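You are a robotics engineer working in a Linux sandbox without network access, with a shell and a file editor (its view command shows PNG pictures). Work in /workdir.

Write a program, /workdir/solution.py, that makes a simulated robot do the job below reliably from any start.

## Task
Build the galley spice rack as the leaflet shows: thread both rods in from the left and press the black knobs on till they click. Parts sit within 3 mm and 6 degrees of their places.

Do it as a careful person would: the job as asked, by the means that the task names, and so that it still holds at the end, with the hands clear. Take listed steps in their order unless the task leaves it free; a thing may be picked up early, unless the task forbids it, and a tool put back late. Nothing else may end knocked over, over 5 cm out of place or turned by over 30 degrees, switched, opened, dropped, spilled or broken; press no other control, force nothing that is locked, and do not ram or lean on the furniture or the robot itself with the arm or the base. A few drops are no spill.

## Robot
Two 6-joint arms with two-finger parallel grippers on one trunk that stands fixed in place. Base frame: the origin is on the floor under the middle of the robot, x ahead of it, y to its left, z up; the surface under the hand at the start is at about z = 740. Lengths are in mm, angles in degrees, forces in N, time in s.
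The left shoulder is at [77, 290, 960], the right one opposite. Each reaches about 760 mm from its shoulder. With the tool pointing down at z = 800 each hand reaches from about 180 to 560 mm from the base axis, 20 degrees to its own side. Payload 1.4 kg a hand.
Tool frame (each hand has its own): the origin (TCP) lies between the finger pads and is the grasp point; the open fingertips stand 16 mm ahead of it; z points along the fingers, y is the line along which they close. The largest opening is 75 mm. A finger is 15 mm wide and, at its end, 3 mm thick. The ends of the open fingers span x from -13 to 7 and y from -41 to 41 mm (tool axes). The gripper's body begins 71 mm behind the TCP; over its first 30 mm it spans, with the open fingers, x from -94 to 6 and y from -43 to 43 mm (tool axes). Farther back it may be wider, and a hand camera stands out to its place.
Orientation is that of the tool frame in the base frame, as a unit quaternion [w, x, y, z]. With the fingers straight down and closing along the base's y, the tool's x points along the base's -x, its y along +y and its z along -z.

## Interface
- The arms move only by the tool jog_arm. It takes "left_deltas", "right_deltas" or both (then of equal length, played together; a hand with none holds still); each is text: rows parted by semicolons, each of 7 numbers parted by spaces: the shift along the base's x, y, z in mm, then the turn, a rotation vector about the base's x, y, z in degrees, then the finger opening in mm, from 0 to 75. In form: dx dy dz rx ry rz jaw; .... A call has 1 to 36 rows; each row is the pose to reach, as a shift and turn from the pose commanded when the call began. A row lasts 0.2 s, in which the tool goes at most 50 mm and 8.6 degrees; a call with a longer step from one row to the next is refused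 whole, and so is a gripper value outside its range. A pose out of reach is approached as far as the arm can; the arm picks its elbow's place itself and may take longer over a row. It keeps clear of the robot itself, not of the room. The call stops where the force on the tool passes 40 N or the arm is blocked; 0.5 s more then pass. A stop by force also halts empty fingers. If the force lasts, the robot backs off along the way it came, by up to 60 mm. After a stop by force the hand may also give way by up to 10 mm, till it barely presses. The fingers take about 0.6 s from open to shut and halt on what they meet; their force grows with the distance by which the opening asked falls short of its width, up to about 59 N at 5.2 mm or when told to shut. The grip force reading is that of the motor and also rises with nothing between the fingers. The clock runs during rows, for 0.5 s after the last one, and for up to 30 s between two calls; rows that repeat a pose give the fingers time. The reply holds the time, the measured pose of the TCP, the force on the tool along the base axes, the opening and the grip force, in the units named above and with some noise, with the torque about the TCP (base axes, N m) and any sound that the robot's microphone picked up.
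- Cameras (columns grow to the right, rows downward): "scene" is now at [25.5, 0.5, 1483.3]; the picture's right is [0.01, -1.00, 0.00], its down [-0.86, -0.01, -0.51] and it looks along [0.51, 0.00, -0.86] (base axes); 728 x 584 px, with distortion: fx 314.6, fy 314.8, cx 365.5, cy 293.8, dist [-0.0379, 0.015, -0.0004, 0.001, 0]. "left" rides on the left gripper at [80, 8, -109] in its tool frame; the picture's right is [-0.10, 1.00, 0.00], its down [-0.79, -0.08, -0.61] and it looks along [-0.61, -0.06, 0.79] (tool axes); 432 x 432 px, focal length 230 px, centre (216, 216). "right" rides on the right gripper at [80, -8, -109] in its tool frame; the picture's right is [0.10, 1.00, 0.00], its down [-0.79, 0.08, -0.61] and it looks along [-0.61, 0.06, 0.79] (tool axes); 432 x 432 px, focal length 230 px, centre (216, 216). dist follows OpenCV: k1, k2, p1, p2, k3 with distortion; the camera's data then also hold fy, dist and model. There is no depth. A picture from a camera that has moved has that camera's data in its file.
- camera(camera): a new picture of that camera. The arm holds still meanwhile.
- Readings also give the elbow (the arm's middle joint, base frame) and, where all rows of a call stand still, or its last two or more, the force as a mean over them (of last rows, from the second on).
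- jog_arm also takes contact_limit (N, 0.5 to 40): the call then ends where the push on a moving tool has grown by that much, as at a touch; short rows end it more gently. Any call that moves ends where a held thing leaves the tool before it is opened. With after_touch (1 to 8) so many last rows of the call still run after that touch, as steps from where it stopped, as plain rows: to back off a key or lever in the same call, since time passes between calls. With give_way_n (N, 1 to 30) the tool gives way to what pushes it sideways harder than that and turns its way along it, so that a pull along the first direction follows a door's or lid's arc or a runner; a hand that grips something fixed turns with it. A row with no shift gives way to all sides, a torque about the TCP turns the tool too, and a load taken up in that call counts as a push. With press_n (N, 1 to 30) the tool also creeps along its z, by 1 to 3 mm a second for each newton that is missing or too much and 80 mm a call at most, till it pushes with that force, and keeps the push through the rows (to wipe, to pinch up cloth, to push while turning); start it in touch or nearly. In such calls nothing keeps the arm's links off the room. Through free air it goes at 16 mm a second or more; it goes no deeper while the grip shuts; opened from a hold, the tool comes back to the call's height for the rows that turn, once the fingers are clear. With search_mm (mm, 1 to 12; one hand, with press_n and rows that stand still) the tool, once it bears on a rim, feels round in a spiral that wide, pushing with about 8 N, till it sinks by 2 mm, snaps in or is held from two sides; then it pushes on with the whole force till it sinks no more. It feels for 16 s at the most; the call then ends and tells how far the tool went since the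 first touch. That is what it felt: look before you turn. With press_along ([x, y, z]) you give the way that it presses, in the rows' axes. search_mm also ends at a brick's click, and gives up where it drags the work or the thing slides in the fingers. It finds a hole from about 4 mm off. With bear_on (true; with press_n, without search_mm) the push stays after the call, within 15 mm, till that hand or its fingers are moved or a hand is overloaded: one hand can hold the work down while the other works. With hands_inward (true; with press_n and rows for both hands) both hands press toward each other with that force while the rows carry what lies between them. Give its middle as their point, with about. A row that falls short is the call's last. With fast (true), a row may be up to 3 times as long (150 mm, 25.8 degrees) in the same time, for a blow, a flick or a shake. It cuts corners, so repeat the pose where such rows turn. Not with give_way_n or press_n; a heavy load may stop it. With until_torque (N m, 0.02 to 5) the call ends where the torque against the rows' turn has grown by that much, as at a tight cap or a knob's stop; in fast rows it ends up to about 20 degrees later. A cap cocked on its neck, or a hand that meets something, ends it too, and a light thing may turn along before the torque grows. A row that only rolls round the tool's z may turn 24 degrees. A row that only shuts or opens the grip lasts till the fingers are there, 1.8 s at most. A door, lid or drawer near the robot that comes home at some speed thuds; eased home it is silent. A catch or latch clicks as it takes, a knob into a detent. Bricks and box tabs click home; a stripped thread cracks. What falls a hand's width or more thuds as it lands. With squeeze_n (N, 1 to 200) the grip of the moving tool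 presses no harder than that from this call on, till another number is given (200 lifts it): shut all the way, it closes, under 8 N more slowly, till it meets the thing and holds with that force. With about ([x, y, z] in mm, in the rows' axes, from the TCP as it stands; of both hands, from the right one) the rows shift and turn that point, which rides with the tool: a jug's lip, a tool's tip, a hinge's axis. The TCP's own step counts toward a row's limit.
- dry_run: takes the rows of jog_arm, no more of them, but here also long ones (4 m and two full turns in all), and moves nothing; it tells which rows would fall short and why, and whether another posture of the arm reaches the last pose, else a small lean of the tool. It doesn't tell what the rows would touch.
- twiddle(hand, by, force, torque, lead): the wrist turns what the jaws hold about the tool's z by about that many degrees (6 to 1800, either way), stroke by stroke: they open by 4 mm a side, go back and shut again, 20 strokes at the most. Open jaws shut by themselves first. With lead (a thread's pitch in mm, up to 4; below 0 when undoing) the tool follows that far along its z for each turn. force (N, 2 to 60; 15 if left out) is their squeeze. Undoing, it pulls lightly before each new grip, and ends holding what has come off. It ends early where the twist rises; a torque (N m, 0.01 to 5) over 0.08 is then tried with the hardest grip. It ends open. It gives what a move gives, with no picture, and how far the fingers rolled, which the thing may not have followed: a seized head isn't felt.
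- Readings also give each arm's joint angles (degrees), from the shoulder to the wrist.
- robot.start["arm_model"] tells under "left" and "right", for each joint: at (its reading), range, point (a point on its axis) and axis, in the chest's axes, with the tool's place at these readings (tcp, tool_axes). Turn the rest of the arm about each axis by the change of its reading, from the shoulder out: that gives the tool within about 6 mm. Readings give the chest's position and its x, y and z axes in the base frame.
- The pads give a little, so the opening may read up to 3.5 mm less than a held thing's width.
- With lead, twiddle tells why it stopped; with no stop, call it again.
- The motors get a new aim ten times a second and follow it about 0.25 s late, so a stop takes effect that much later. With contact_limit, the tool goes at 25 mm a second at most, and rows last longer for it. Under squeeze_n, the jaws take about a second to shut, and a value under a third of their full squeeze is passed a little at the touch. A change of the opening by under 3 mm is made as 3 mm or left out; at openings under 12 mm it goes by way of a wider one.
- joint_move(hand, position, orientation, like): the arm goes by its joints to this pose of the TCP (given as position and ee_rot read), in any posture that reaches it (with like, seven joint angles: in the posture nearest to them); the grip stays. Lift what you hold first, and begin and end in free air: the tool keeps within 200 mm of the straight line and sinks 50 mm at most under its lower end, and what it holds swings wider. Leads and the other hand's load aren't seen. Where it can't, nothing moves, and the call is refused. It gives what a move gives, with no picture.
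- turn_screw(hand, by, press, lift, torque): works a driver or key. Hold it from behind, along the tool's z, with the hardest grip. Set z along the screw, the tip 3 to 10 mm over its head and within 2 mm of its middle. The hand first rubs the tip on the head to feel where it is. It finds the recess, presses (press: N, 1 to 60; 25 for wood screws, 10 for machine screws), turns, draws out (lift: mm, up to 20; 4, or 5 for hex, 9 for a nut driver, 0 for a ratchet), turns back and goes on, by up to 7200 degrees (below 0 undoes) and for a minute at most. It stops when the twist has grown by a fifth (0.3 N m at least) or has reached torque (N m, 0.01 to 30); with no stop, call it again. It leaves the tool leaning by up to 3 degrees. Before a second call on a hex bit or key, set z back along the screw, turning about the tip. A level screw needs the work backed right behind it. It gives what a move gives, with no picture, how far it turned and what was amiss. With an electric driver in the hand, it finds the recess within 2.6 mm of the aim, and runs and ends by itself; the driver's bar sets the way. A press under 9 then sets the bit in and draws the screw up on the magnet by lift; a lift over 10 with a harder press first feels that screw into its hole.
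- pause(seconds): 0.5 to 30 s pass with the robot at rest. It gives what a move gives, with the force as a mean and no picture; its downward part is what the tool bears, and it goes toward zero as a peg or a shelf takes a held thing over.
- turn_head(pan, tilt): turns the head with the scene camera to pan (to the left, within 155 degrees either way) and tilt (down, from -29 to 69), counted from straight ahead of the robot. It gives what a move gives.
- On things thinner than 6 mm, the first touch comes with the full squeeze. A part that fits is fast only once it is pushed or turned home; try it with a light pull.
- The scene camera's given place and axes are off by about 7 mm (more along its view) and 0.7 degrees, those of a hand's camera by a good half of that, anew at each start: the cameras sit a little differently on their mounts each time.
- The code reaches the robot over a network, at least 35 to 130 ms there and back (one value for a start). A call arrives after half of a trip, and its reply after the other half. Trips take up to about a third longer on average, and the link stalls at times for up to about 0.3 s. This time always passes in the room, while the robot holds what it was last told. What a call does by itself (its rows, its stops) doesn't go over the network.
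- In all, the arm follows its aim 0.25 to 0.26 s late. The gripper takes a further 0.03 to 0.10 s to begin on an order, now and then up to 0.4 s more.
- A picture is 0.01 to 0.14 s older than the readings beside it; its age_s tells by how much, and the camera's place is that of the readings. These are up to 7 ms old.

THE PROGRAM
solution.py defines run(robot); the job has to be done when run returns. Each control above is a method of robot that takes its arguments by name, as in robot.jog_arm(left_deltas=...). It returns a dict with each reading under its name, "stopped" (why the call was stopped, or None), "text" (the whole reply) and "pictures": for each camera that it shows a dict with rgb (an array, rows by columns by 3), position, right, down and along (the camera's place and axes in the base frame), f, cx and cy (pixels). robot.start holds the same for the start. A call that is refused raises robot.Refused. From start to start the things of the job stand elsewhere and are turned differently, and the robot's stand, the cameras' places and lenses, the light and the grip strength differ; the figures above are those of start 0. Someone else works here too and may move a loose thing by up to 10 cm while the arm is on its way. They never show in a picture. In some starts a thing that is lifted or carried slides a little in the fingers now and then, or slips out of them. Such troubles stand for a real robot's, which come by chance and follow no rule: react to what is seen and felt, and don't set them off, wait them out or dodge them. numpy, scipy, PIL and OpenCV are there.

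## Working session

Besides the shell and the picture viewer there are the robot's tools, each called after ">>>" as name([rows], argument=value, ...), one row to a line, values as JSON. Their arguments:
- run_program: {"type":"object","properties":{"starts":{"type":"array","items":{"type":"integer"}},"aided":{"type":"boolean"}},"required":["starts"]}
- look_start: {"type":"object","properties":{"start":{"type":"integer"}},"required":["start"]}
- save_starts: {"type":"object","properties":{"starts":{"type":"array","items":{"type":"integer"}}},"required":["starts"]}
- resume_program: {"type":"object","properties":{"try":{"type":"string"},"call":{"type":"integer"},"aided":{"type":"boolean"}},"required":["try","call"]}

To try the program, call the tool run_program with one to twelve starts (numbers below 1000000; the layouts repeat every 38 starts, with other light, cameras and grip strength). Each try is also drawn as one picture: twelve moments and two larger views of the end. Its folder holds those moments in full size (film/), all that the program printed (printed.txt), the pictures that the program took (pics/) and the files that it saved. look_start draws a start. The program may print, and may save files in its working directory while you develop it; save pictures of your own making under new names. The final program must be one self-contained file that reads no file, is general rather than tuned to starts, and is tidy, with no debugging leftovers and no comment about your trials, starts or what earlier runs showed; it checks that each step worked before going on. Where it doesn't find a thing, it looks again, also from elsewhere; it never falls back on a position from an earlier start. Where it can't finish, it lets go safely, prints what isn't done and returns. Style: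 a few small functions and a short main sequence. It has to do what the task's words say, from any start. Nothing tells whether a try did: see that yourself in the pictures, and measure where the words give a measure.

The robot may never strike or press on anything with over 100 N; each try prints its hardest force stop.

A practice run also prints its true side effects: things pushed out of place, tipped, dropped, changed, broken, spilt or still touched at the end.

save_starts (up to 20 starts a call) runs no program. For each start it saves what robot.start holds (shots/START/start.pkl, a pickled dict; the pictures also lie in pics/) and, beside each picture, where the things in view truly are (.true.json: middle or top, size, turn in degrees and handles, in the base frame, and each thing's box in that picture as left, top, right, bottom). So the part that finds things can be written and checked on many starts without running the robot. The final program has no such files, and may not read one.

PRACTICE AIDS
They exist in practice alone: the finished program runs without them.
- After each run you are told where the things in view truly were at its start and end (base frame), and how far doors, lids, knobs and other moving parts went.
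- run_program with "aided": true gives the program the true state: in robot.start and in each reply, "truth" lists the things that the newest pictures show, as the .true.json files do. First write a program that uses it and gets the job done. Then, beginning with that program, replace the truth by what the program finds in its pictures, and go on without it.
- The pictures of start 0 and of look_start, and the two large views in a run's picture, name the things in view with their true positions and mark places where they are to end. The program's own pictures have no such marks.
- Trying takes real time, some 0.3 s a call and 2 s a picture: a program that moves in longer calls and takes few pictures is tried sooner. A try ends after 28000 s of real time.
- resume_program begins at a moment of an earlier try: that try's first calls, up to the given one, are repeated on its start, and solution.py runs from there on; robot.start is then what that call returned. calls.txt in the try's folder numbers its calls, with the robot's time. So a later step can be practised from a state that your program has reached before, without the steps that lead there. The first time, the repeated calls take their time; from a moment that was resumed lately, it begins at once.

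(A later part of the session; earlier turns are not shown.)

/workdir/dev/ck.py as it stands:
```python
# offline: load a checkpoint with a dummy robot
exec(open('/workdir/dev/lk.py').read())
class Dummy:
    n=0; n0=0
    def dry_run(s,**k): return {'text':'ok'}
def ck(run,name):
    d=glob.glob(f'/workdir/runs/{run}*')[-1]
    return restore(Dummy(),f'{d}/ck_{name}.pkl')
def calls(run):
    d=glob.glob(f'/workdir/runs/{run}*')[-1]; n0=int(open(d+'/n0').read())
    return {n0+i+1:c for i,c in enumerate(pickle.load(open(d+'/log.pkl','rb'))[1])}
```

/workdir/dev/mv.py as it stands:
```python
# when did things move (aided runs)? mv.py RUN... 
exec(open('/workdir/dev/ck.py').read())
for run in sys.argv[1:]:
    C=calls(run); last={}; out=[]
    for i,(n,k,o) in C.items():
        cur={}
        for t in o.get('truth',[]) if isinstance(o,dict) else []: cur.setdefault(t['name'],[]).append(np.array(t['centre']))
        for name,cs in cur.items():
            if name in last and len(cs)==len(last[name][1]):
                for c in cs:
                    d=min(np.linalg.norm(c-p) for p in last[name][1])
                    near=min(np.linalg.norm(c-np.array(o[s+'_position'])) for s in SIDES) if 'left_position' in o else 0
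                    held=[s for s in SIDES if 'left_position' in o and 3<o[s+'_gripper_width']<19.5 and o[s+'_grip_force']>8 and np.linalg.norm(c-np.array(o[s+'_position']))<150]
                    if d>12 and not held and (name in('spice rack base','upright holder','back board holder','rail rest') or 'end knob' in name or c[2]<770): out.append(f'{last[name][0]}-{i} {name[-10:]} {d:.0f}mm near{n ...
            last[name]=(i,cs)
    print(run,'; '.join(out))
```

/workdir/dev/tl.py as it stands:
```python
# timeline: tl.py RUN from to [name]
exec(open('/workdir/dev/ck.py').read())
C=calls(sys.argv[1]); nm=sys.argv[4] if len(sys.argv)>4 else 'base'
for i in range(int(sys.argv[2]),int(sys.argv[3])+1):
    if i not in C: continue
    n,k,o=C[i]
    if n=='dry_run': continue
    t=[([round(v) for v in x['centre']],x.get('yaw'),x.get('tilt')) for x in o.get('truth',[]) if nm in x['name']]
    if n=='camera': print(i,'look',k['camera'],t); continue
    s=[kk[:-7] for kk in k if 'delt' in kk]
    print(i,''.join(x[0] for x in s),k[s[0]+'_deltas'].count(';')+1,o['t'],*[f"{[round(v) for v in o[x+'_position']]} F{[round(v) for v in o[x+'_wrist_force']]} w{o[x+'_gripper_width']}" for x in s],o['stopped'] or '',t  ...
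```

View /workdir/runs/068_start6/film.png

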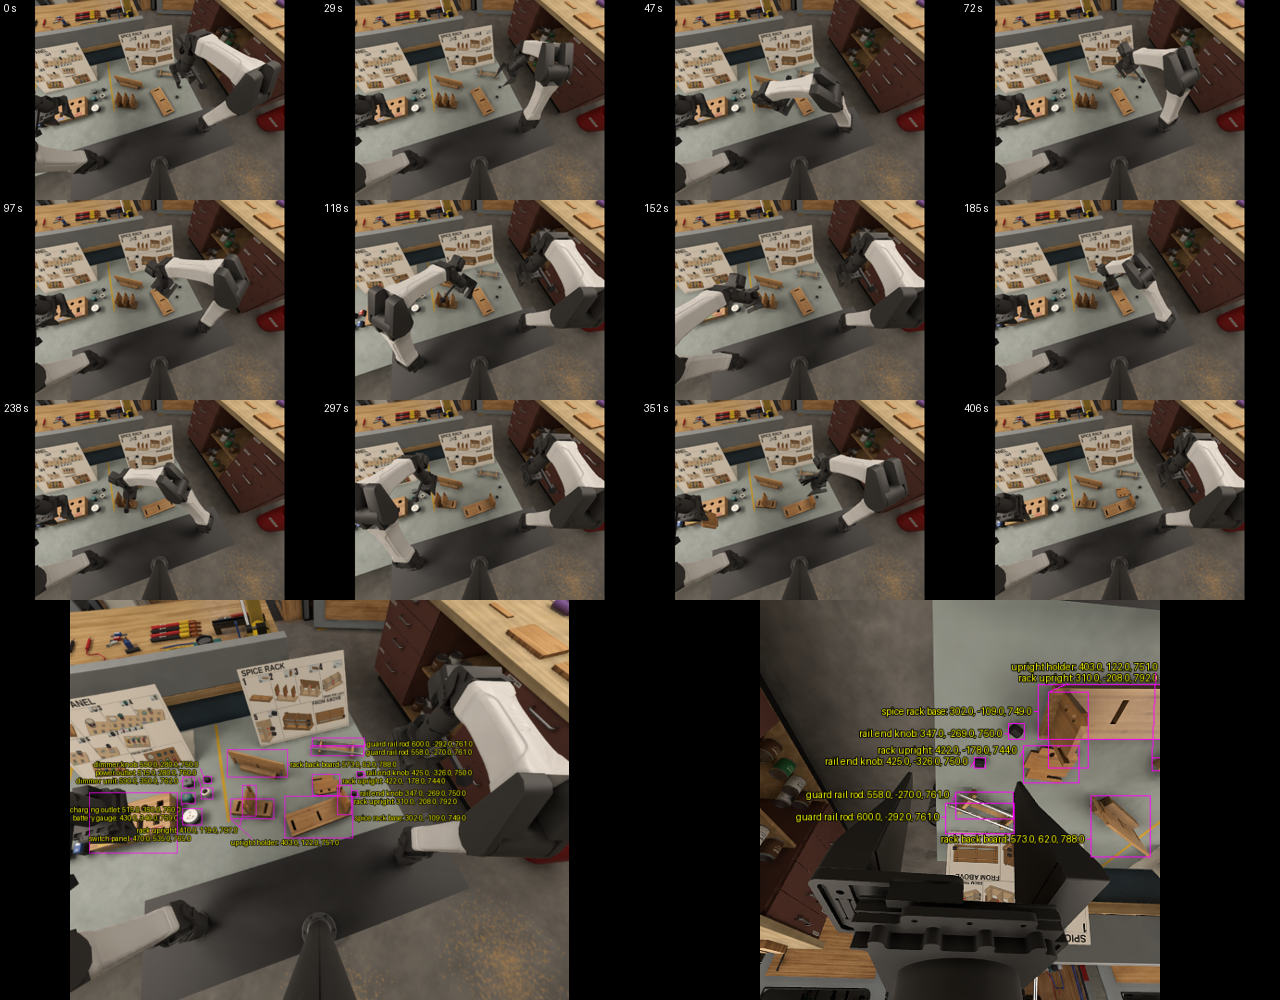

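```bash
cd /workdir && grep -v "^== .x" runs/068_start15/log.txt | cut -c1-230 | sed -n '/== 4 at/,$p' | head -40; echo ------; grep -v "^== .x" runs/068_start22/log.txt | cut -c1-330 | head -90
```

```text
== 4 at call 287 t=659.2 cpu=69
[take rod left 24.38 [-96.    -4.9    4.9   15.54 140.    57.99]]
   SOUND 300 left hand would fall short: row 22 (row 22: the arm would meet the robot's body; short by 14.0 mm and 4.0 degrees; no clear posture reaches the last p
   SOUND 301 left hand would fall short: row 23 (row 23: the arm would meet the robot's body; short by 13.0 mm and 4.0 degrees; no clear posture reaches the last p
   SOUND 302 left hand would fall short: row 23 (row 23: the arm would meet the robot's body; short by 13.0 mm and 4.0 degrees; no clear posture reaches the last p
   SOUND 303 left hand would fall short: row 23 (row 23: the arm would meet the robot's body; short by 13.0 mm and 4.0 degrees; no clear posture reaches the last p
   SOUND 304 left hand would fall short: row 19 (row 19: the arm would meet the robot's body; short by 12.0 mm and 3.0 degrees; no clear posture reaches the last p
   SOUND 305 left hand would fall short: row 22 (row 22: the arm would meet the robot's body; short by 14.0 mm and 2.0 degrees; no clear posture reaches the last p
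!! 5 @305: the left arm finds no clear way
   SOUND 306 left hand would fall short: row 22 (row 22: the arm would meet the robot's body; short by 14.0 mm and 4.0 degrees; no clear posture reaches the last p
   SOUND 307 left hand would fall short: row 23 (row 23: the arm would meet the robot's body; short by 13.0 mm and 4.0 degrees; no clear posture reaches the last p
   SOUND 308 left hand would fall short: row 23 (row 23: the arm would meet the robot's body; short by 13.0 mm and 4.0 degrees; no clear posture reaches the last p
   SOUND 309 left hand would fall short: row 23 (row 23: the arm would meet the robot's body; short by 13.0 mm and 4.0 degrees; no clear posture reaches the last p
   SOUND 310 left hand would fall short: row 19 (row 19: the arm would meet the robot's body; short by 12.0 mm and 3.0 degrees; no clear posture reaches the last p
   SOUND 311 left hand would fall short: row 21 (row 21: the arm would meet the robot's body; short by 19.0 mm and 5.0 degrees; no clear posture reaches the last p
!! 5 @311: the left arm finds no clear way
   SOUND 312 left hand would fall short: row 22 (row 22: the arm would meet the robot's body; short by 14.0 mm and 4.0 degrees; no clear posture reaches the last p
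   SOUND 313 left hand would fall short: row 23 (row 23: the arm would meet the robot's body; short by 13.0 mm and 4.0 degrees; no clear posture reaches the last p
   SOUND 314 left hand would fall short: row 23 (row 23: the arm would meet the robot's body; short by 13.0 mm and 4.0 degrees; no clear posture reaches the last p
   SOUND 315 left hand would fall short: row 23 (row 23: the arm would meet the robot's body; short by 13.0 mm and 4.0 degrees; no clear posture reaches the last p
   SOUND 316 left hand would fall short: row 19 (row 19: the arm would meet the robot's body; short by 12.0 mm and 3.0 degrees; no clear posture reaches the last p
   SOUND 317 left hand would fall short: row 21 (row 21: the arm would meet the robot's body; short by 4.0 mm and 1.0 degrees; no clear posture reaches the last po
!! 5 @317: the left arm finds no clear way
   SOUND 318 left hand would fall short: row 22 (row 22: the arm would meet the robot's body; short by 14.0 mm and 4.0 degrees; no clear posture reaches the last p
   SOUND 319 left hand would fall short: row 23 (row 23: the arm would meet the robot's body; short by 13.0 mm and 4.0 degrees; no clear posture reaches the last p
   SOUND 320 left hand would fall short: row 23 (row 23: the arm would meet the robot's body; short by 13.0 mm and 4.0 degrees; no clear posture reaches the last p
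   SOUND 321 left hand would fall short: row 23 (row 23: the arm would meet the robot's body; short by 13.0 mm and 4.0 degrees; no clear posture reaches the last p
   SOUND 322 left hand would fall short: row 19 (row 19: the arm would meet the robot's body; short by 12.0 mm and 3.0 degrees; no clear posture reaches the last p
   SOUND 323 left hand would fall short: row 20 (row 20: the arm would meet the robot's body; short by 21.0 mm and 5.0 degrees; no clear posture reaches the last p
!! 5 @323: the left arm finds no clear way
   SOUND 324 left hand would fall short: row 22 (row 22: the arm would meet the robot's body; short by 14.0 mm and 4.0 degrees; no clear posture reaches the last p
   SOUND 325 left hand would fall short: row 23 (row 23: the arm would meet the robot's body; short by 13.0 mm and 4.0 degrees; no clear posture reaches the last p
   SOUND 326 left hand would fall short: row 23 (row 23: the arm would meet the robot's body; short by 13.0 mm and 4.0 degrees; no clear posture reaches the last p
   SOUND 327 left hand would fall short: row 23 (row 23: the arm would meet the robot's body; short by 13.0 mm and 4.0 degrees; no clear posture reaches the last p
   SOUND 328 left hand would fall short: row 19 (row 19: the arm would meet the robot's body; short by 12.0 mm and 3.0 degrees; no clear posture reaches the last p
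   SOUND 329 left hand would fall short: row 22 (row 22: the arm would meet the robot's body; short by 16.0 mm and 5.0 degrees; no clear posture reaches the last p
!! 5 @329: the left arm finds no clear way
   SOUND 330 left hand would fall short: row 22 (row 22: the arm would meet the robot's body; short by 14.0 mm and 4.0 degrees; no clear posture reaches the last p
   SOUND 331 left hand would fall short: row 23 (row 23: the arm would meet the robot's body; short by 13.0 mm and 4.0 degrees; no clear posture reaches the last p
   SOUND 332 left hand would fall short: row 23 (row 23: the arm would meet the robot's body; short by 13.0 mm and 4.0 degrees; no clear posture reaches the last p
------
    search base[((0.87), (0.93), 134), ((0.8), (0.86), 135), ((0.87), (0.93), 134), ((0.8), (0.86), 135)]
    search rod rest[((0.27), (0.3), 109)]
    search rod rest[((0.3), (0.33), 109), ((0.3), (0.33), 109)]
    search rod rest[((0.21), (0.24), 91), ((0.21), (0.23), 93), ((0.1), (0.11), 71)]
    search rod rest[((0.61), (0.7), 68), ((0.61), (0.7), 68), ((0.34), (0.38), 81), ((0.61), (0.7), 69)]
    search knob[((0.59), (0.92), 17), ((0.62), (0.92), 21), ((0.62), (0.92), 20), ((0.57), (0.89), 18)]
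    search knob[((0.58), (0.89), 18), ((0.58), (0.92), 18), ((0.56), (0.88), 17), ((0.21), (0.32), 19)]
    search upright holder[((0.77), (0.8), 209), ((0.57), (0.6), 169), ((0.51), (0.53), 230), ((0.77), (0.8), 209)]
    search board holder[((0.42), (0.43), 240), ((0.39), (0.41), 246), ((0.17), (0.18), 199)]
    search board holder[((0.43), (0.45), 207), ((0.44), (0.46), 209), ((0.05), (0.05), 181)]
    search board holder[((0.05), (0.06), 199), ((0.05), (0.06), 198), ((0.06), (0.06), 202), ((0.05), (0.05), 201)]
    search board holder[((0.73), (0.77), 180), ((0.72), (0.76), 180), ((0.3), (0.31), 242), ((0.74), (0.78), 176)]
== 0 at call 97 t=193.1 cpu=28
[slide 17 13 left [-111.2   -2.    21. ] [430.19  47.86 740.     0.01   0.    31.  ] [320.   0. 744.   0.   0. -90.]]
[slide 5 5 left [111.2 -10.   21. ] [357.69  39.66 740.04   0.    -0.   -59.51] [320.   0. 744.   0.   0. -90.]]
[poise 8 [3.2 2.6 1. ]]
[poise 8 [ 1.7  3.7 -0.4]]
[take upright left 33.38 [   0.     -6.     72.   -122.05  122.05   10.68]]
[poise 8 [-0.1 -0.2 -0.1]]
[poise 8 [ 1.   2.7 -0.1]] [poise 9 [ 1.   5.5 -0.3]]
!! 1 @176: the upright is not where it was
[take upright left 33.87 [   0.     -6.     72.   -122.05  122.05   10.68]]
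[doubt 0.74]
[doubt 0.5] [at [-1.4  0.5 14.6] [-4.7 -7.  -0.1]] [at [-3.2  4.9 12.1] [-3.5 -3.   0.2]] [at [-4.4  5.3  6.1] [-3.6 -2.5  0.7]] [at [-4.1  5.  -0.6] [-0.2 -0.2  0.2]]
[seated [-0.27  0.41 -0.38  0.02 -0.25  0.1 ]]
== 1 at call 214 t=483.7 cpu=57
[take upright left 34.26 [   0.     -6.     72.   -124.72  124.72    5.45]]
[doubt 0.72]
!! 2 @230: the base is not where it was
   SOUND 237 left hand would fall short: row 15, 16, 17 (row 15: the arm would meet the other arm; short by 43.0 mm and 2.0 degrees; no clear posture reaches the l
!! 2 @237: the left arm finds no clear way
   SOUND 238 left hand would fall short: row 21, 22, 23, 24 (row 21: the arm would meet the other arm; short by 7.0 mm and 0.0 degrees; no clear posture reaches th
!! 2 @238: the left arm finds no clear way
!! 2 @238: the left arm finds no clear way
   SOUND 239 left hand would fall short: row 19, 20 (row 19: the arm would meet the other arm; short by 87.0 mm and 24.0 degrees; no clear posture reaches the last
   SOUND 240 left hand would fall short: row 15, 16, 17, 18, 19, 20, 21 (row 15: the arm would meet the other arm; short by 4.0 mm and 0.0 degrees; no clear postur
!! 2 @240: the left arm finds no clear way
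   SOUND 241 left hand would fall short: row 21, 22 (row 21: the arm would meet the other arm; short by 47.0 mm and 6.0 degrees; no clear posture reaches the last 
!! 2 @241: the left arm finds no clear way
   SOUND 242 left hand would fall short: row 12, 13, 14 (row 12: the arm would meet the other arm; short by 33.0 mm and 1.0 degrees; no clear posture reaches the l
   SOUND 243 left hand would fall short: row 16, 17, 18, 19, 20, 21 (row 16: the arm would meet the other arm; short by 15.0 mm and 1.0 degrees; no clear posture r
!! 2 @243: the left arm finds no clear way
   SOUND 244 left hand would fall short: row 17, 18, 19, 20 (row 17: the arm would meet the other arm; short by 17.0 mm and 1.0 degrees; no clear posture reaches t
   SOUND 245 left hand would fall short: row 19, 20, 21 (row 19: the arm would meet the other arm; short by 39.0 mm and 3.0 degrees; no clear posture reaches the l
!! 2 @245: the left arm finds no clear way
   SOUND 246 left hand would fall short: row 17, 18, 19, 20, 21, 22 (row 17: the arm would meet the other arm; short by 5.0 mm and 1.0 degrees; no clear posture re
!! 2 @246: the left arm finds no clear way
   SOUND 247 left hand would fall short: row 22, 23, 24 (row 22: the arm would meet the other arm; short by 59.0 mm and 3.0 degrees; no clear posture reaches the l
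!! 2 @247: the left arm finds no clear way
   SOUND 248 left hand would fall short: row 11, 12, 13 (row 11: the arm would meet the other arm; short by 20.0 mm and 0.0 degrees; no clear posture reaches the l
   SOUND 249 left hand would fall short: row 15, 16, 17, 18, 19, 20, 21, 22, 23 (row 15: the arm would meet the other arm; short by 3.0 mm and 0.0 degrees; no clea
!! 2 @249: the left arm finds no clear way
   SOUND 250 left hand would fall short: row 20, 21 (row 20: the arm would meet the other arm; short by 69.0 mm and 5.0 degrees; no clear posture reaches the last 
   SOUND 251 left hand would fall short: row 8, 9, 10, 11, 12, 13, 14, 15, 16, 17 (row 8: the arm can't take that pose from this posture; short by 9.0 mm and 2.0 d
!! 2 @251: the left arm finds no clear way
== 2 at call 251 t=534.4 cpu=121
Stopped: the left arm finds no clear way. Not done: set an upright, set an upright, slide in the back board, thread a rod, push the rod home, thread a rod, push the rod home, press a knob on, press a knob on
!! 3 @251: the left arm finds no clear way
!! 3 @251: the left arm finds no clear way
!! 3 @251: the left arm finds no clear way
!! 3 @251: the left arm finds no clear way
!! 3 @251: the left arm finds no clear way
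!! 3 @251: the left arm finds no clear way
!! 3 @251: the left arm finds no clear way
!! 3 @251: the left arm finds no clear way
!! 3 @251: the left arm finds no clear way
!! 3 @251: the left arm finds no clear way
!! 3 @251: the left arm finds no clear way
!! 3 @251: the left arm finds no clear way
  T [('base', [335, 3, 749]), ('ight', [338, -97, 792]), ('ight', [289, 368, 973])]
```

```bash
cd /workdir && grep -v "^== .x" runs/068_start15/log.txt | cut -c1-420 | sed -n '1,/== 4 at/p'; python dev/mv.py 068_start6 068_start8 068_start15 068_start21 068_start22 068_start25 068_start28 068_start33
```

```text
    search base[((0.82), (0.88), 149), ((0.73), (0.78), 148), ((0.35), (0.38), 99), ((0.34), (0.37), 100)]
    search rod rest[((0.68), (0.76), 87), ((0.67), (0.75), 83), ((0.68), (0.75), 85), ((0.67), (0.75), 83)]
    search knob[((0.63), (0.92), 22), ((0.64), (0.91), 23), ((0.58), (0.85), 22), ((0.52), (0.76), 22)]
    search knob[((0.43), (0.76), 13), ((0.44), (0.83), 11), ((0.39), (0.75), 11), ((0.36), (0.53), 22)]
    search upright holder[((0.79), (0.81), 346), ((0.6), (0.62), 287), ((0.45), (0.46), 390), ((0.79), (0.81), 346)]
    search board holder[((0.26), (0.28), 161), ((0.76), (0.79), 226), ((0.47), (0.49), 247), ((0.26), (0.27), 180)]
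== 0 at call 80 t=158.6 cpu=22
[slide 17 16 right [111.2   -9.76  19.63] [418.77 -94.75 740.     0.02   0.04   4.07] [ 300. -120.  744.    0.    0.  -75.]]
[slide 2 2 right [111.2 -10.   21. ] [ 288.4  -109.12  740.     -0.     -0.    -67.27] [ 300. -120.  744.    0.    0.  -75.]]
[take upright right 33.46 [   0.     -6.     72.   -122.05  122.05   10.68]]
[doubt 0.73]
[doubt 0.53] [at [-0.3  1.4 14.8] [-4.6 -7.2 -0.7]] [at [-1.5  0.8 14.2] [-4.3 -3.  -0.3]] [at [-2.   1.2 14.3] [-4.1 -3.   0.2]] [at [-3.2  2.9 14.7] [-3.7 -2.8  0.2]] [at [-5.2 11.  36.2] [ 1.4 -0.   0.4]]
!! 1 @145: the upright doesn't go into its slot
[doubt 0.71]
[doubt 0.53] [at [-1.1  1.5 11.7] [-4.8 -6.8 -0.4]] [at [-1.   3.6  9. ] [-3.9 -3.4  0.2]] [at [-1.2  3.3 -0. ] [-0.  -0.4  0.1]]
[seated [ 0.15  0.03  0.41 -0.03 -0.29 -0.22]]
== 1 at call 160 t=350.7 cpu=50
[take upright right 28.86 [   0.     -6.     72.   -122.05  122.05   10.68]]
[doubt 0.67]
[doubt 0.45] [at [ 0.6 -0.1 13.8] [ 5.1  7.1 -0.3]] [at [ 0.3 -0.8 12.5] [4.2 3.5 0.1]] [at [ 0.6 -2.2 10.3] [ 3.7  3.4 -0. ]] [at [ 1.2 -2.4  0.2] [ 0.   0.1 -0.1]]
[seated [ 0.21  0.25  0.04  0.2  -0.05 -0.23]]
== 2 at call 190 t=420.4 cpu=56
[take upright left 33.69 [   0.     -6.     72.   -124.72  124.72    5.45]]
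[doubt 0.76]
[doubt 0.49] [at [-0.7 -0.3 12.3] [ 5.  -7.3 -0.2]] [at [-2.  -1.4 10.3] [ 3.8 -3.2 -0.4]] [at [-1.9 -0.6  0. ] [ 0.3 -0.1 -0.1]]
[seated [-0.29  0.06  0.13 -0.02  0.1  -0.12]]
== 3 at call 221 t=483.4 cpu=64
[take back board left 27.6 [-40.   0.  74.   0. 165.   0.]]
[doubt 0.7] [at [-0.5 -0.8 71.3] [ 0.1  0.4 -0.4]] [at [-0.6 -1.1 49.5] [-0.2  0.4 -0.3]] [at [-0.3 -0.2 38.4] [ 0.2 -0.1 -0.3]] [at [-0.7 -0.  46.4] [-0.1 -0.1 -0.2]] [at [ 0.2  0.3 38.3] [-0.1  0.1 -0.3]] [at [-0.2  0.3 46.4] [ 0.   0.1 -0.2]] [at [ 0.5 -1.9 38.2] [ 0.1 -0.2 -0.4]] [at [ 0.  -1.2 46.6] [ 0.  -0.2 -0.4]] [at [ 0.3 -0.  38.1] [ 0.1 -0.  -0.2]] [at [ 0.5  0.8 46.9] [-0.   0.2 -0.2]] [at [ 1.5  1.5 99.
!! 4 @268: the back board misses its slots
[doubt 0.68] [at [-0.  -0.7 74. ] [-0.  -0.1 -0.2]] [at [-0.2  0.1 50.3] [-0.  -0.1 -0. ]] [at [-0.2 -0.1 37.8] [-0.   0.2 -0.1]] [at [ 1.   0.5 49.3] [-0.1  0.2 -0. ]] [at [ 0.3  1.3 32.1] [ 0.   0.1 -0. ]] [at [0.2 0.7 1.4] [ 0.1  0.2 -0.1]]
[seated [ 0.03  0.2   0.26 -0.04 -0.03  0.05]]
== 4 at call 287 t=659.2 cpu=69
068_start6 226-227 ck upright 27mm near105
068_start8 85-86  rack base 95mm near70
068_start15 
068_start21 
068_start22 
068_start25 
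068_start28 
068_start33 386-387 d rail rod 371mm near0
```

View /workdir/runs/068_start15/film.png

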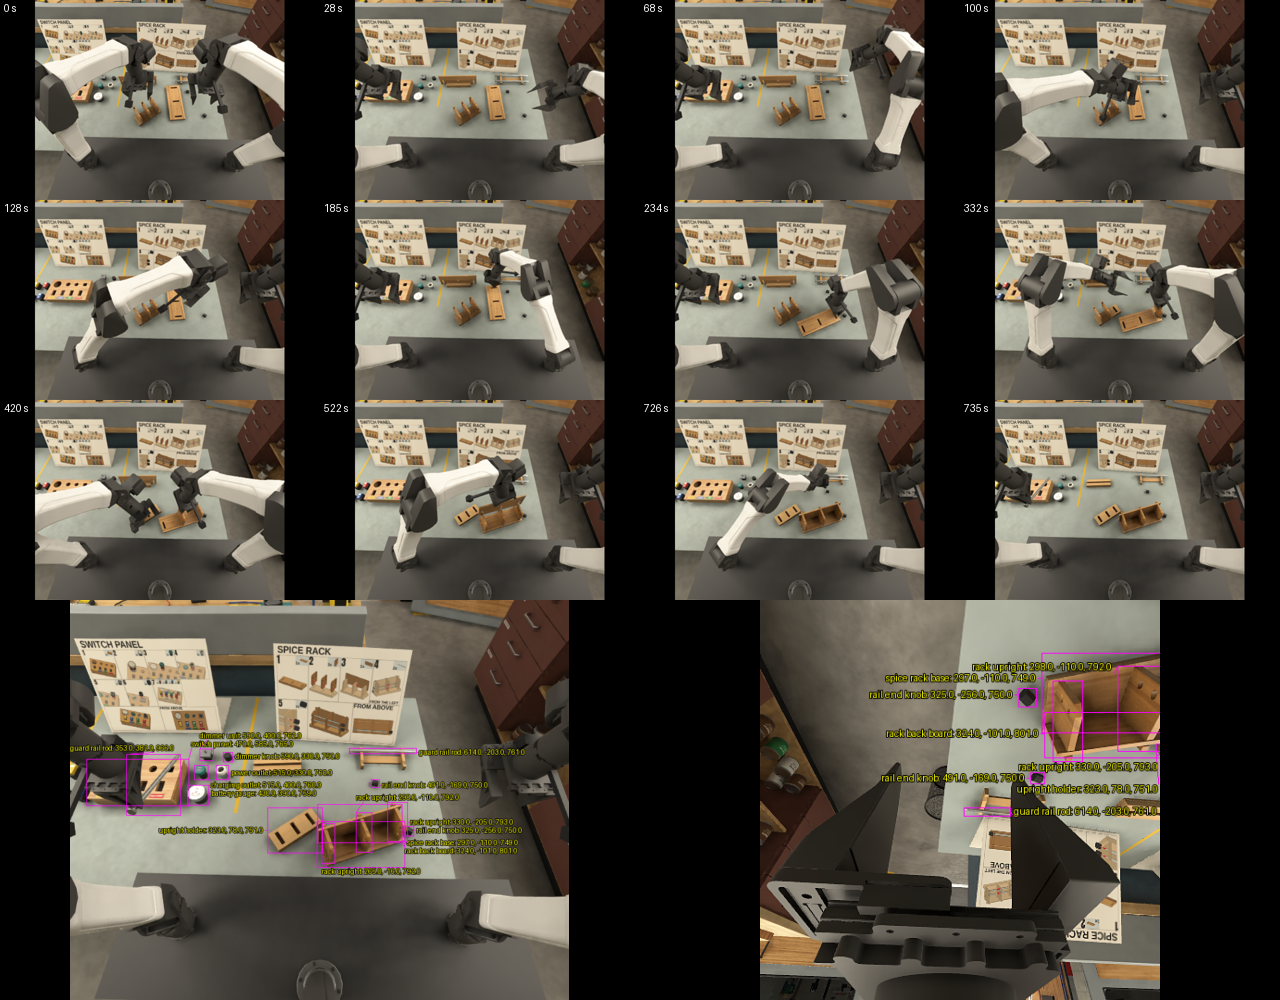

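```bash
cd /workdir && f(){ grep -v "^== .x" runs/068_start$1/log.txt | grep -B$3 -A$4 "^!! $2" | cut -c1-330; echo; }; f 28 "7 @376" 6 3; f 8 "7 @411" 4 3; f 33 "5 @306" 3 3; f 33 "4 @247" 2 2; f 21 "9 @508" 12 2; python dev/tl.py 068_start28 368 378 rod
```

```text
[presser 3.2 [-126.13  -26.99   50.43 -163.14    0.    -76.07]]
[at [ 0.9 -2.3 -4.2] [ 0.2 -1.3 -0.9]]
[rod at [-1.93 -2.34 -3.95] [  3.95 -27.32  45.33]] [at [-22.5  -1.8  -1.8] [-0.2 -0.8  0.3]]
== 6 at call 372 t=878.9 cpu=88
   SOUND 376 left hand out of reach, approached as far as the arm can: row 10 (row 10: joint 4 at its end (1 is at the shoulder); short by 17.0 mm and 4.0 degrees)
[take rod right 10.07 [  92.07   -5.46    5.46    8.36 -153.31  -63.5 ]]
!! 7 @376: the left arm was stopped on its way
[take rod right 10.05 [  92.07   -5.46    5.46    8.36 -153.31  -63.5 ]]
[regrip -1000.0]
[doubt 9.3]

[rod at [-0.82  2.64  2.54] [  4.68 -27.    45.68]] [at [-22.8   0.1   0.8] [ 0.2 -0.2  0.4]]
== 6 at call 387 t=842.8 cpu=104
[take rod left 15.55 [-96.    -4.9    4.9   15.54 140.    57.99]]
[poise 9 [2.6 0.  4.8]]
!! 7 @411: the rod is not where it was
[take rod right 15.93 [  95.66   -2.83    4.9  -140.    -15.54   57.99]]
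[regrip 26.24]
[doubt 8.61]

== 4 at call 284 t=633.0 cpu=66
[take rod left 24.94 [-96.    -3.46   6.    10.45 145.55  39.  ]]
[poise 8 [ 1.4  2.4 -2.5]] [poise 9 [-1.   3.5 -4.2]]
!! 5 @306: the rod is not where it was
[take rod left 24.7 [-96.    -3.46   6.    10.45 145.55  39.  ]]
[doubt 11.3]
[doubt 2.12]

[doubt 1.68]
[doubt 0.49] [at [-0.1 -0.9 73.5] [ 0.   0.1 -0.1]] [at [-0.5 -0.1 50.8] [-0.1  0.1  0. ]] [at [-0.8  0.8 42.1] [ 0.1 -0.8  0.2]] [at [-3.3  0.3 46.4] [-0.1 -0.1  0.2]] [at [ 0.5  1.5 30.9] [-0.1  0.  -0. ]] [at [1.2 1.3 5.7] [-0.3  0.3 -0.2]] [at [0.2 1.9 5.7] [0.4 0.3 0.2]] [at [  1.8   5.5 102. ] [ 0.6 -0.1  0.1]]
!! 4 @247: the back board doesn't go home
[doubt 1.4]
[doubt 0.44] [at [ 0.3 -1.4 74.4] [-0.3  0.  -0.2]] [at [ 0.1 -1.2 50.8] [-0.4  0.2 -0. ]] [at [ 0.1 -0.6 38.5] [ 0.2  0.1 -0.1]] [at [-0.3  0.2 48.2] [0.1 0.  0.1]] [at [ 0.7  0.8 38. ] [ 0.3 -0.3 -0.1]] [at [-1.2 -2.1 45.6] [-0.6  0.4 -0.2]] [at [ 0.3 -1.7 38.7] [-0.1 -0.2  0. ]] [at [-1.4 -3.5 47.2] [-0.2  0.1  0.1]] [at [ 1.

[advance [-79.    0.    0.4] [-81.38   0.28  -2.08]]
== 7 at call 453 t=1012.0 cpu=105
[presser 2.48 [-126.78  -28.13   80.16  145.84    6.37   82.28]]
[at [ 0.1  1.5 -0.8] [ 0.4 -0.  -0. ]]
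[rod at [-1.14  1.7  -0.93] [  4.58 -27.33  77.36]] [at [-25.3   2.7   0.9] [ 0.5  0.1 -0.3]]
== 8 at call 463 t=1040.4 cpu=107
[take knob right 26.73 [ -7.82   0.    11.8  171.67  -0.    54.13]]
[doubt 2.31]
[doubt 0.97] [presser 2.91 [-126.83  -29.82   46.61  -63.12   99.09  -55.58]]
[at [ 0.6 -1.   0.3] [ 0.2  0.2 -0.2]]
[at [7.8 7.3 1.5] [ 0.1 -1.   1.6]]
[press 5 [  3.1 -11.4  -0.3] [ 4.7 -1.8  1.8]] [press 0 [ 5.1 13.   1.5] [ 5.3 -0.2  0.3]] [at [-19.1  14.7   1.7] [-0.2  0.1 -0.1]] [at [27.3 -0.1  0.3] [-0.4  0.   0.1]]
!! 9 @508: the knob doesn't snap on
[doubt 2.27]
[doubt 1.36]

368 l 5 866.2 [282, 214, 785] F[-1, -1, 3] w0.0  [([289, 80, 785], 3.0, 90), ([628, -283, 761], 12.0, 90)]
369 l 20 870.9 [283, 166, 782] F[3, 4, -5] w0.0  [([291, 38, 785], 3.0, 90), ([628, -283, 761], 12.0, 90)]
370 l 19 875.4 [285, 127, 779] F[1, 2, 4] w0.0  [([293, -1, 785], 3.0, 90), ([628, -283, 761], 12.0, 90)]
371 look left [([293, -1, 785], 3.0, 90), ([628, -283, 761], 12.0, 90)]
372 l 10 878.9 [284, 148, 781] F[-3, -2, 3] w0.0  [([293, -1, 785], 3.0, 90), ([628, -283, 761], 12.0, 90)]
374 l 26 888.0 [314, 331, 1138] F[1, -2, -5] w0.0  [([293, -1, 785], 3.0, 90), ([628, -283, 761], 12.0, 90)]
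375 l 25 893.7 [36, 233, 1262] F[3, -1, -7] w0.0  [([293, -1, 785], 3.0, 90), ([628, -283, 761], 12.0, 90)]
376 l 25 896.3 [161, 234, 1205] F[-1, 0, 3] w0.0  [([293, -1, 785], 3.0, 90), ([628, -283, 761], 12.0, 90)]
377 l 6 898.2 [184, 243, 1176] F[0, 2, 4] w0.0  [([293, -1, 785], 3.0, 90), ([628, -283, 761], 12.0, 90)]
```

```bash
cd /workdir && cat dev/jj.py; python dev/jj.py 068_start22 left 140 176 | cut -c1-200; python dev/tl.py 068_start22 155 176 upright | cut -c1-250
```

```text
# joint-level view of calls: jj.py RUN hand a b
exec(open('/workdir/dev/ck.py').read())
run,name,a,b=sys.argv[1],sys.argv[2],int(sys.argv[3]),int(sys.argv[4]); side=SIDES[name]
d=glob.glob(f'/workdir/runs/{run}*')[-1]; st,log=pickle.load(open(d+'/log.pkl','rb'))
def rd(o):
    w,*v=o[name+'_ee_rot']; T=shift(o[name+'_position']); T[:3,:3]=Rotation.from_quat([*v,w]).as_matrix(); return T
nom=rd(st); lastq=None
for i,(n,k,o) in enumerate(log,1):
    if n=='jog_arm':
        if name+'_deltas' in k:
            rows=k[name+'_deltas'].split(';'); nom=moved(nom,np.array(rows[-1].split(),float))
            if o['stopped']: nom=rd(o)
            q=joints_for(side,rd(o)); c=joints_for(side,nom)
            if a<=i<=b: print(i,len(rows),'q',q.round(1),'cmd-q',None if c is None else (c-q).round(1),'dq',(q-lastq).round(1),rd(o)[:3,3].round(0))
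            lastq=q
140 11 q [-54.5  65.  -36.2  58.7  -1.5 -54.2] cmd-q [-0.1  1.5 -1.5  1.8  0.1  0.4] dq [-0.1 -0.2  0.7 -0.2  0.   0.4] [ 311. -120.  766.]
141 10 q [-54.5  64.9 -36.   58.6  -1.4 -54.2] cmd-q [-0.2  1.6 -1.8  2.5  0.2  0.1] dq [-0.  -0.2  0.1 -0.1  0.1 -0. ] [ 311. -120.  766.]
142 10 q [-54.5  65.2 -36.4  59.4  -1.3 -54.2] cmd-q [-0.2  1.2 -1.6  2.3  0.3  0. ] dq [-0.   0.3 -0.4  0.7  0.1 -0. ] [ 309. -118.  765.]
143 6 q [-54.5  65.7 -37.3  59.6  -1.5 -54.2] cmd-q [-0.1  1.1 -0.7  0.9 -0.1  0.5] dq [ 0.   0.5 -0.9  0.2 -0.1  0. ] [ 310. -120.  765.]
144 3 q [-54.5  65.7 -37.6  59.6  -1.4 -54.1] cmd-q [-0.6 -0.7  0.   1.2  0.8 -0.3] dq [-0.   0.  -0.3  0.1  0.1  0.1] [ 311. -121.  766.]
145 3 q [-54.5  65.6 -37.3  59.2  -1.3 -54.3] cmd-q [-0.6 -0.6 -0.4  1.6  0.8 -0.1] dq [ 0.1 -0.1  0.4 -0.4  0.  -0.2] [ 312. -121.  765.]
146 16 q [-54.7  61.9 -42.1  68.3  -1.  -54.2] cmd-q [-0.3 -1.9 -1.6  0.8  0.6 -0.2] dq [-0.2 -3.6 -4.8  9.1  0.3  0. ] [ 309. -118.  817.]
149 16 q [-12.7  31.2 -13.4  60.1  -3.3  17.3] cmd-q [ 0.1 -1.9  1.5 -1.2 -0.7  0.9] dq [ 42.  -30.8  28.7  -8.3  -2.2  71.5] [468. 212. 924.]
150 3 q [-12.8  31.1 -13.2  59.9  -3.3  17.3] cmd-q [ 0.2 -1.9  1.3 -1.  -0.7  0.8] dq [-0.1 -0.1  0.2 -0.2 -0.   0. ] [468. 211. 924.]
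152 11 q [-13.   35.2  -7.5  50.   -3.8  17.3] cmd-q [-0.2  1.3  0.6 -0.3 -0.8  0.2] dq [-0.3  4.1  5.7 -9.9 -0.5 -0.1] [477. 206. 871.]
153 9 q [-13.   34.8  -7.3  50.1  -3.7  17.3] cmd-q [-0.   1.7 -1.9  1.2 -0.3  0.2] dq [ 0.  -0.4  0.2  0.1  0.1  0. ] [476. 206. 873.]
154 9 q [-13.   35.   -7.8  50.5  -3.7  17.3] cmd-q [-0.1  1.5 -1.4  0.8 -0.3  0.1] dq [ 0.1  0.2 -0.5  0.4 -0.   0.1] [477. 206. 873.]
155 9 q [-13.1  35.6  -8.4  50.6  -3.7  17.3] cmd-q [-0.1  1.6 -1.5  0.9 -0.1  0.1] dq [-0.1  0.5 -0.5  0.1  0.  -0.1] [478. 206. 872.]
156 9 q [-13.   36.2  -9.2  51.4  -3.7  17.3] cmd-q [-0.2  1.1 -0.9  0.4  0.1  0.1] dq [ 0.   0.6 -0.9  0.7  0.   0. ] [479. 206. 871.]
157 10 q [-13.   35.9  -9.   51.4  -3.7  17.2] cmd-q [-0.2  1.3 -1.2  0.5  0.1  0.1] dq [-0.  -0.3  0.3 -0.   0.  -0. ] [478. 206. 872.]
158 10 q [-13.1  35.6  -8.5  50.8  -3.7  17.3] cmd-q [-0.2  1.8 -1.9  1.3  0.2  0. ] dq [-0.  -0.3  0.5 -0.6 -0.   0.1] [478. 205. 872.]
159 10 q [-13.1  35.8  -8.8  50.9  -3.6  17.3] cmd-q [-0.2  1.8 -1.8  1.1  0.3  0. ] dq [-0.1  0.2 -0.3  0.2  0.1 -0. ] [478. 205. 872.]
160 10 q [-13.1  36.4  -9.6  51.5  -3.5  17.2] cmd-q [-0.2  1.1 -0.9  0.6  0.4  0.1] dq [ 0.   0.7 -0.9  0.6  0.  -0.1] [480. 205. 871.]
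162 12 q [-13.1  37.   -6.4  47.7  -3.5  17.3] cmd-q [-0.3  1.6 -1.4  0.9  0.6 -0.1] dq [-0.   0.6  3.2 -3.9 -0.   0.1] [478. 205. 854.]
163 10 q [-13.1  37.   -6.3  47.5  -3.5  17.3] cmd-q [-0.3  1.6 -1.5  1.1  0.7 -0.1] dq [-0.   0.   0.1 -0.2  0.  -0. ] [478. 205. 853.]
164 10 q [-13.3  37.5  -7.1  48.1  -3.3  17.3] cmd-q [-0.2  1.2 -0.8  0.5  0.5 -0.1] dq [-0.2  0.5 -0.8  0.7  0.3 -0. ] [478. 205. 853.]
165 10 q [-13.3  36.8  -5.8  47.2  -3.6  17.3] cmd-q [-0.2  1.6 -1.5  0.9 -0.4 -0.2] dq [-0.  -0.7  1.3 -0.9 -0.4  0.1] [476. 204. 853.]
166 10 q [-13.4  37.   -6.5  47.6  -3.6  17.3] cmd-q [-0.2  1.5 -1.3  0.7 -0.5 -0.1] dq [-0.1  0.3 -0.7  0.4  0.  -0.1] [478. 203. 854.]
167 10 q [-13.5  37.1  -6.4  47.4  -3.6  17.2] cmd-q [-0.2  1.5 -1.4  1.  -0.4 -0.1] dq [-0.1  0.1  0.1 -0.2  0.  -0.1] [478. 202. 852.]
168 10 q [-13.6  37.1  -6.6  47.8  -3.6  17.2] cmd-q [-0.1  1.5 -1.3  0.7 -0.3 -0.1] dq [-0.1 -0.  -0.2  0.4  0.   0. ] [477. 202. 854.]
169 10 q [-13.6  37.1  -6.5  47.7  -3.6  17.2] cmd-q [-0.2  1.6 -1.4  0.8 -0.2 -0.2] dq [-0.   0.   0.1 -0.1  0.  -0. ] [477. 202. 853.]
170 10 q [-13.7  37.3  -6.7  47.8  -3.6  17.2] cmd-q [-0.1  1.5 -1.3  0.9 -0.1 -0.2] dq [-0.1  0.2 -0.2  0.   0.   0. ] [478. 201. 853.]
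171 11 q [-13.8  38.4  -4.3  44.3  -3.6  17.2] cmd-q [ 0.   1.6 -1.5  0.9  0.  -0.2] dq [-0.2  1.1  2.4 -3.5  0.  -0. ] [476. 200. 835.]
172 10 q [-13.9  38.4  -4.4  44.3  -3.6  17.2] cmd-q [ 0.   1.8 -1.7  1.1  0.1 -0.2] dq [-0.  -0.  -0.1 -0.  -0.  -0. ] [476. 200. 836.]
173 10 q [-14.   38.9  -5.1  44.9  -3.4  17.2] cmd-q [ 0.1  1.3 -1.   0.6  0.1 -0.2] dq [-0.1  0.6 -0.7  0.6  0.1  0. ] [477. 200. 834.]
174 10 q [-14.   38.6  -4.8  44.6  -3.4  17.3] cmd-q [ 0.1  1.6 -1.4  1.   0.1 -0.3] dq [-0.1 -0.4  0.3 -0.3 -0.   0. ] [477. 199. 836.]
175 3 q [-14.   38.6  -4.9  44.6  -3.4  17.3] cmd-q [ 0.1  1.5 -1.3  1.   0.1 -0.3] dq [-0.   0.  -0.1  0.   0.  -0. ] [477. 199. 836.]
176 18 q [-14.4  33.2  -9.4  54.1  -3.4  17.2] cmd-q [-0.3 -2.  -1.   0.5  1.1  0.6] dq [-0.4 -5.4 -4.5  9.5  0.  -0. ] [470. 198. 893.]
155 l 9 346.6 [478, 206, 872] F[-9, 2, -2] w27.7  [([535, 294, 797], -120.0, 0), ([509, 249, 797], -120.0, 0), ([483, 204, 797], -120.0, 0), ([503, 253, 751], -120.0, 0)]
156 l 9 349.0 [479, 206, 871] F[-9, 3, 0] w27.7  [([535, 294, 797], -120.0, 0), ([509, 249, 797], -120.0, 0), ([483, 204, 797], -120.0, 0), ([503, 253, 751], -120.0, 0)]
157 l 10 351.6 [478, 206, 872] F[-10, 3, -1] w27.7  [([535, 294, 797], -120.0, 0), ([509, 249, 797], -120.0, 0), ([483, 204, 797], -120.0, 0), ([503, 253, 751], -120.0, 0)]
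158 l 10 354.2 [478, 205, 872] F[-10, 3, -1] w27.7  [([535, 294, 797], -120.0, 0), ([509, 249, 797], -120.0, 0), ([483, 204, 797], -120.0, 0), ([503, 253, 751], -120.0, 0)]
159 l 10 356.7 [478, 205, 872] F[-10, 3, -1] w27.7  [([535, 294, 797], -120.0, 0), ([509, 249, 797], -120.0, 0), ([483, 204, 797], -120.0, 0), ([503, 253, 751], -120.0, 0)]
160 l 10 359.3 [480, 205, 871] F[-10, 2, -1] w27.7  [([535, 294, 797], -120.0, 0), ([509, 249, 797], -120.0, 0), ([483, 204, 797], -120.0, 0), ([503, 253, 751], -120.0, 0)]
161 look left [([535, 294, 797], -120.0, 0), ([509, 249, 797], -120.0, 0), ([483, 204, 797], -120.0, 0), ([503, 253, 751], -120.0, 0)]
162 l 12 363.0 [478, 205, 854] F[-9, 3, -1] w27.7  [([535, 294, 797], -120.0, 0), ([509, 249, 797], -120.0, 0), ([483, 204, 797], -120.0, 0), ([503, 253, 751], -120.0, 0)]
163 l 10 365.6 [478, 205, 853] F[-11, 3, 0] w27.7  [([535, 294, 797], -120.0, 0), ([509, 249, 797], -120.0, 0), ([483, 204, 797], -120.0, 0), ([503, 253, 751], -120.0, 0)]
164 l 10 368.1 [478, 205, 853] F[-10, 3, -1] w27.7  [([535, 294, 797], -120.0, 0), ([509, 249, 797], -120.0, 0), ([483, 204, 797], -120.0, 0), ([503, 253, 751], -120.0, 0)]
165 l 10 370.7 [476, 204, 853] F[-9, 3, -1] w27.7  [([535, 294, 797], -120.0, 0), ([509, 249, 797], -120.0, 0), ([483, 204, 797], -120.0, 0), ([503, 253, 751], -120.0, 0)]
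166 l 10 373.3 [478, 203, 854] F[-10, 3, 0] w27.7  [([535, 294, 797], -120.0, 0), ([509, 249, 797], -120.0, 0), ([483, 204, 797], -120.0, 0), ([503, 253, 751], -120.0, 0)]
167 l 10 375.9 [478, 202, 852] F[-10, 2, 0] w27.7  [([535, 294, 797], -120.0, 0), ([509, 249, 797], -120.0, 0), ([483, 204, 797], -120.0, 0), ([503, 253, 751], -120.0, 0)]
168 l 10 378.4 [477, 202, 854] F[-10, 2, -2] w27.7  [([535, 294, 797], -120.0, 0), ([509, 249, 797], -120.0, 0), ([483, 204, 797], -120.0, 0), ([503, 253, 751], -120.0, 0)]
169 l 10 381.0 [477, 202, 853] F[-11, 2, 0] w27.7  [([535, 294, 797], -120.0, 0), ([509, 249, 797], -120.0, 0), ([483, 204, 797], -120.0, 0), ([503, 253, 751], -120.0, 0)]
170 l 10 383.6 [478, 201, 853] F[-9, 2, -1] w27.7  [([535, 294, 797], -120.0, 0), ([509, 249, 797], -120.0, 0), ([483, 204, 797], -120.0, 0), ([503, 253, 751], -120.0, 0)]
171 l 11 386.4 [476, 200, 835] F[-10, 2, 0] w27.7  [([535, 294, 797], -120.0, 0), ([509, 249, 797], -120.0, 0), ([483, 204, 797], -120.0, 0), ([503, 253, 751], -120.0, 0)]
172 l 10 388.9 [476, 200, 836] F[-9, 3, 0] w27.7  [([535, 294, 797], -120.0, 0), ([509, 249, 797], -120.0, 0), ([483, 204, 797], -120.0, 0), ([503, 253, 751], -120.0, 0)]
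173 l 10 391.5 [477, 200, 834] F[-11, 3, 0] w27.7  [([535, 294, 797], -120.0, 0), ([509, 249, 797], -120.0, 0), ([483, 204, 797], -120.0, 0), ([503, 253, 751], -120.0, 0)]
174 l 10 394.1 [477, 199, 836] F[-9, 3, 0] w27.7  [([535, 294, 797], -120.0, 0), ([509, 249, 797], -120.0, 0), ([483, 204, 797], -120.0, 0), ([503, 253, 751], -120.0, 0)]
175 l 3 395.3 [477, 199, 836] F[-10, 2, 0] w27.7  [([535, 294, 797], -120.0, 0), ([509, 249, 797], -120.0, 0), ([483, 204, 797], -120.0, 0), ([503, 253, 751], -120.0, 0)]
176 l 18 399.4 [470, 198, 893] F[0, 0, -4] w27.7  [([535, 294, 797], -120.0, 0), ([509, 249, 797], -120.0, 0), ([483, 204, 797], -120.0, 0), ([503, 253, 751], -120.0, 0)]
```

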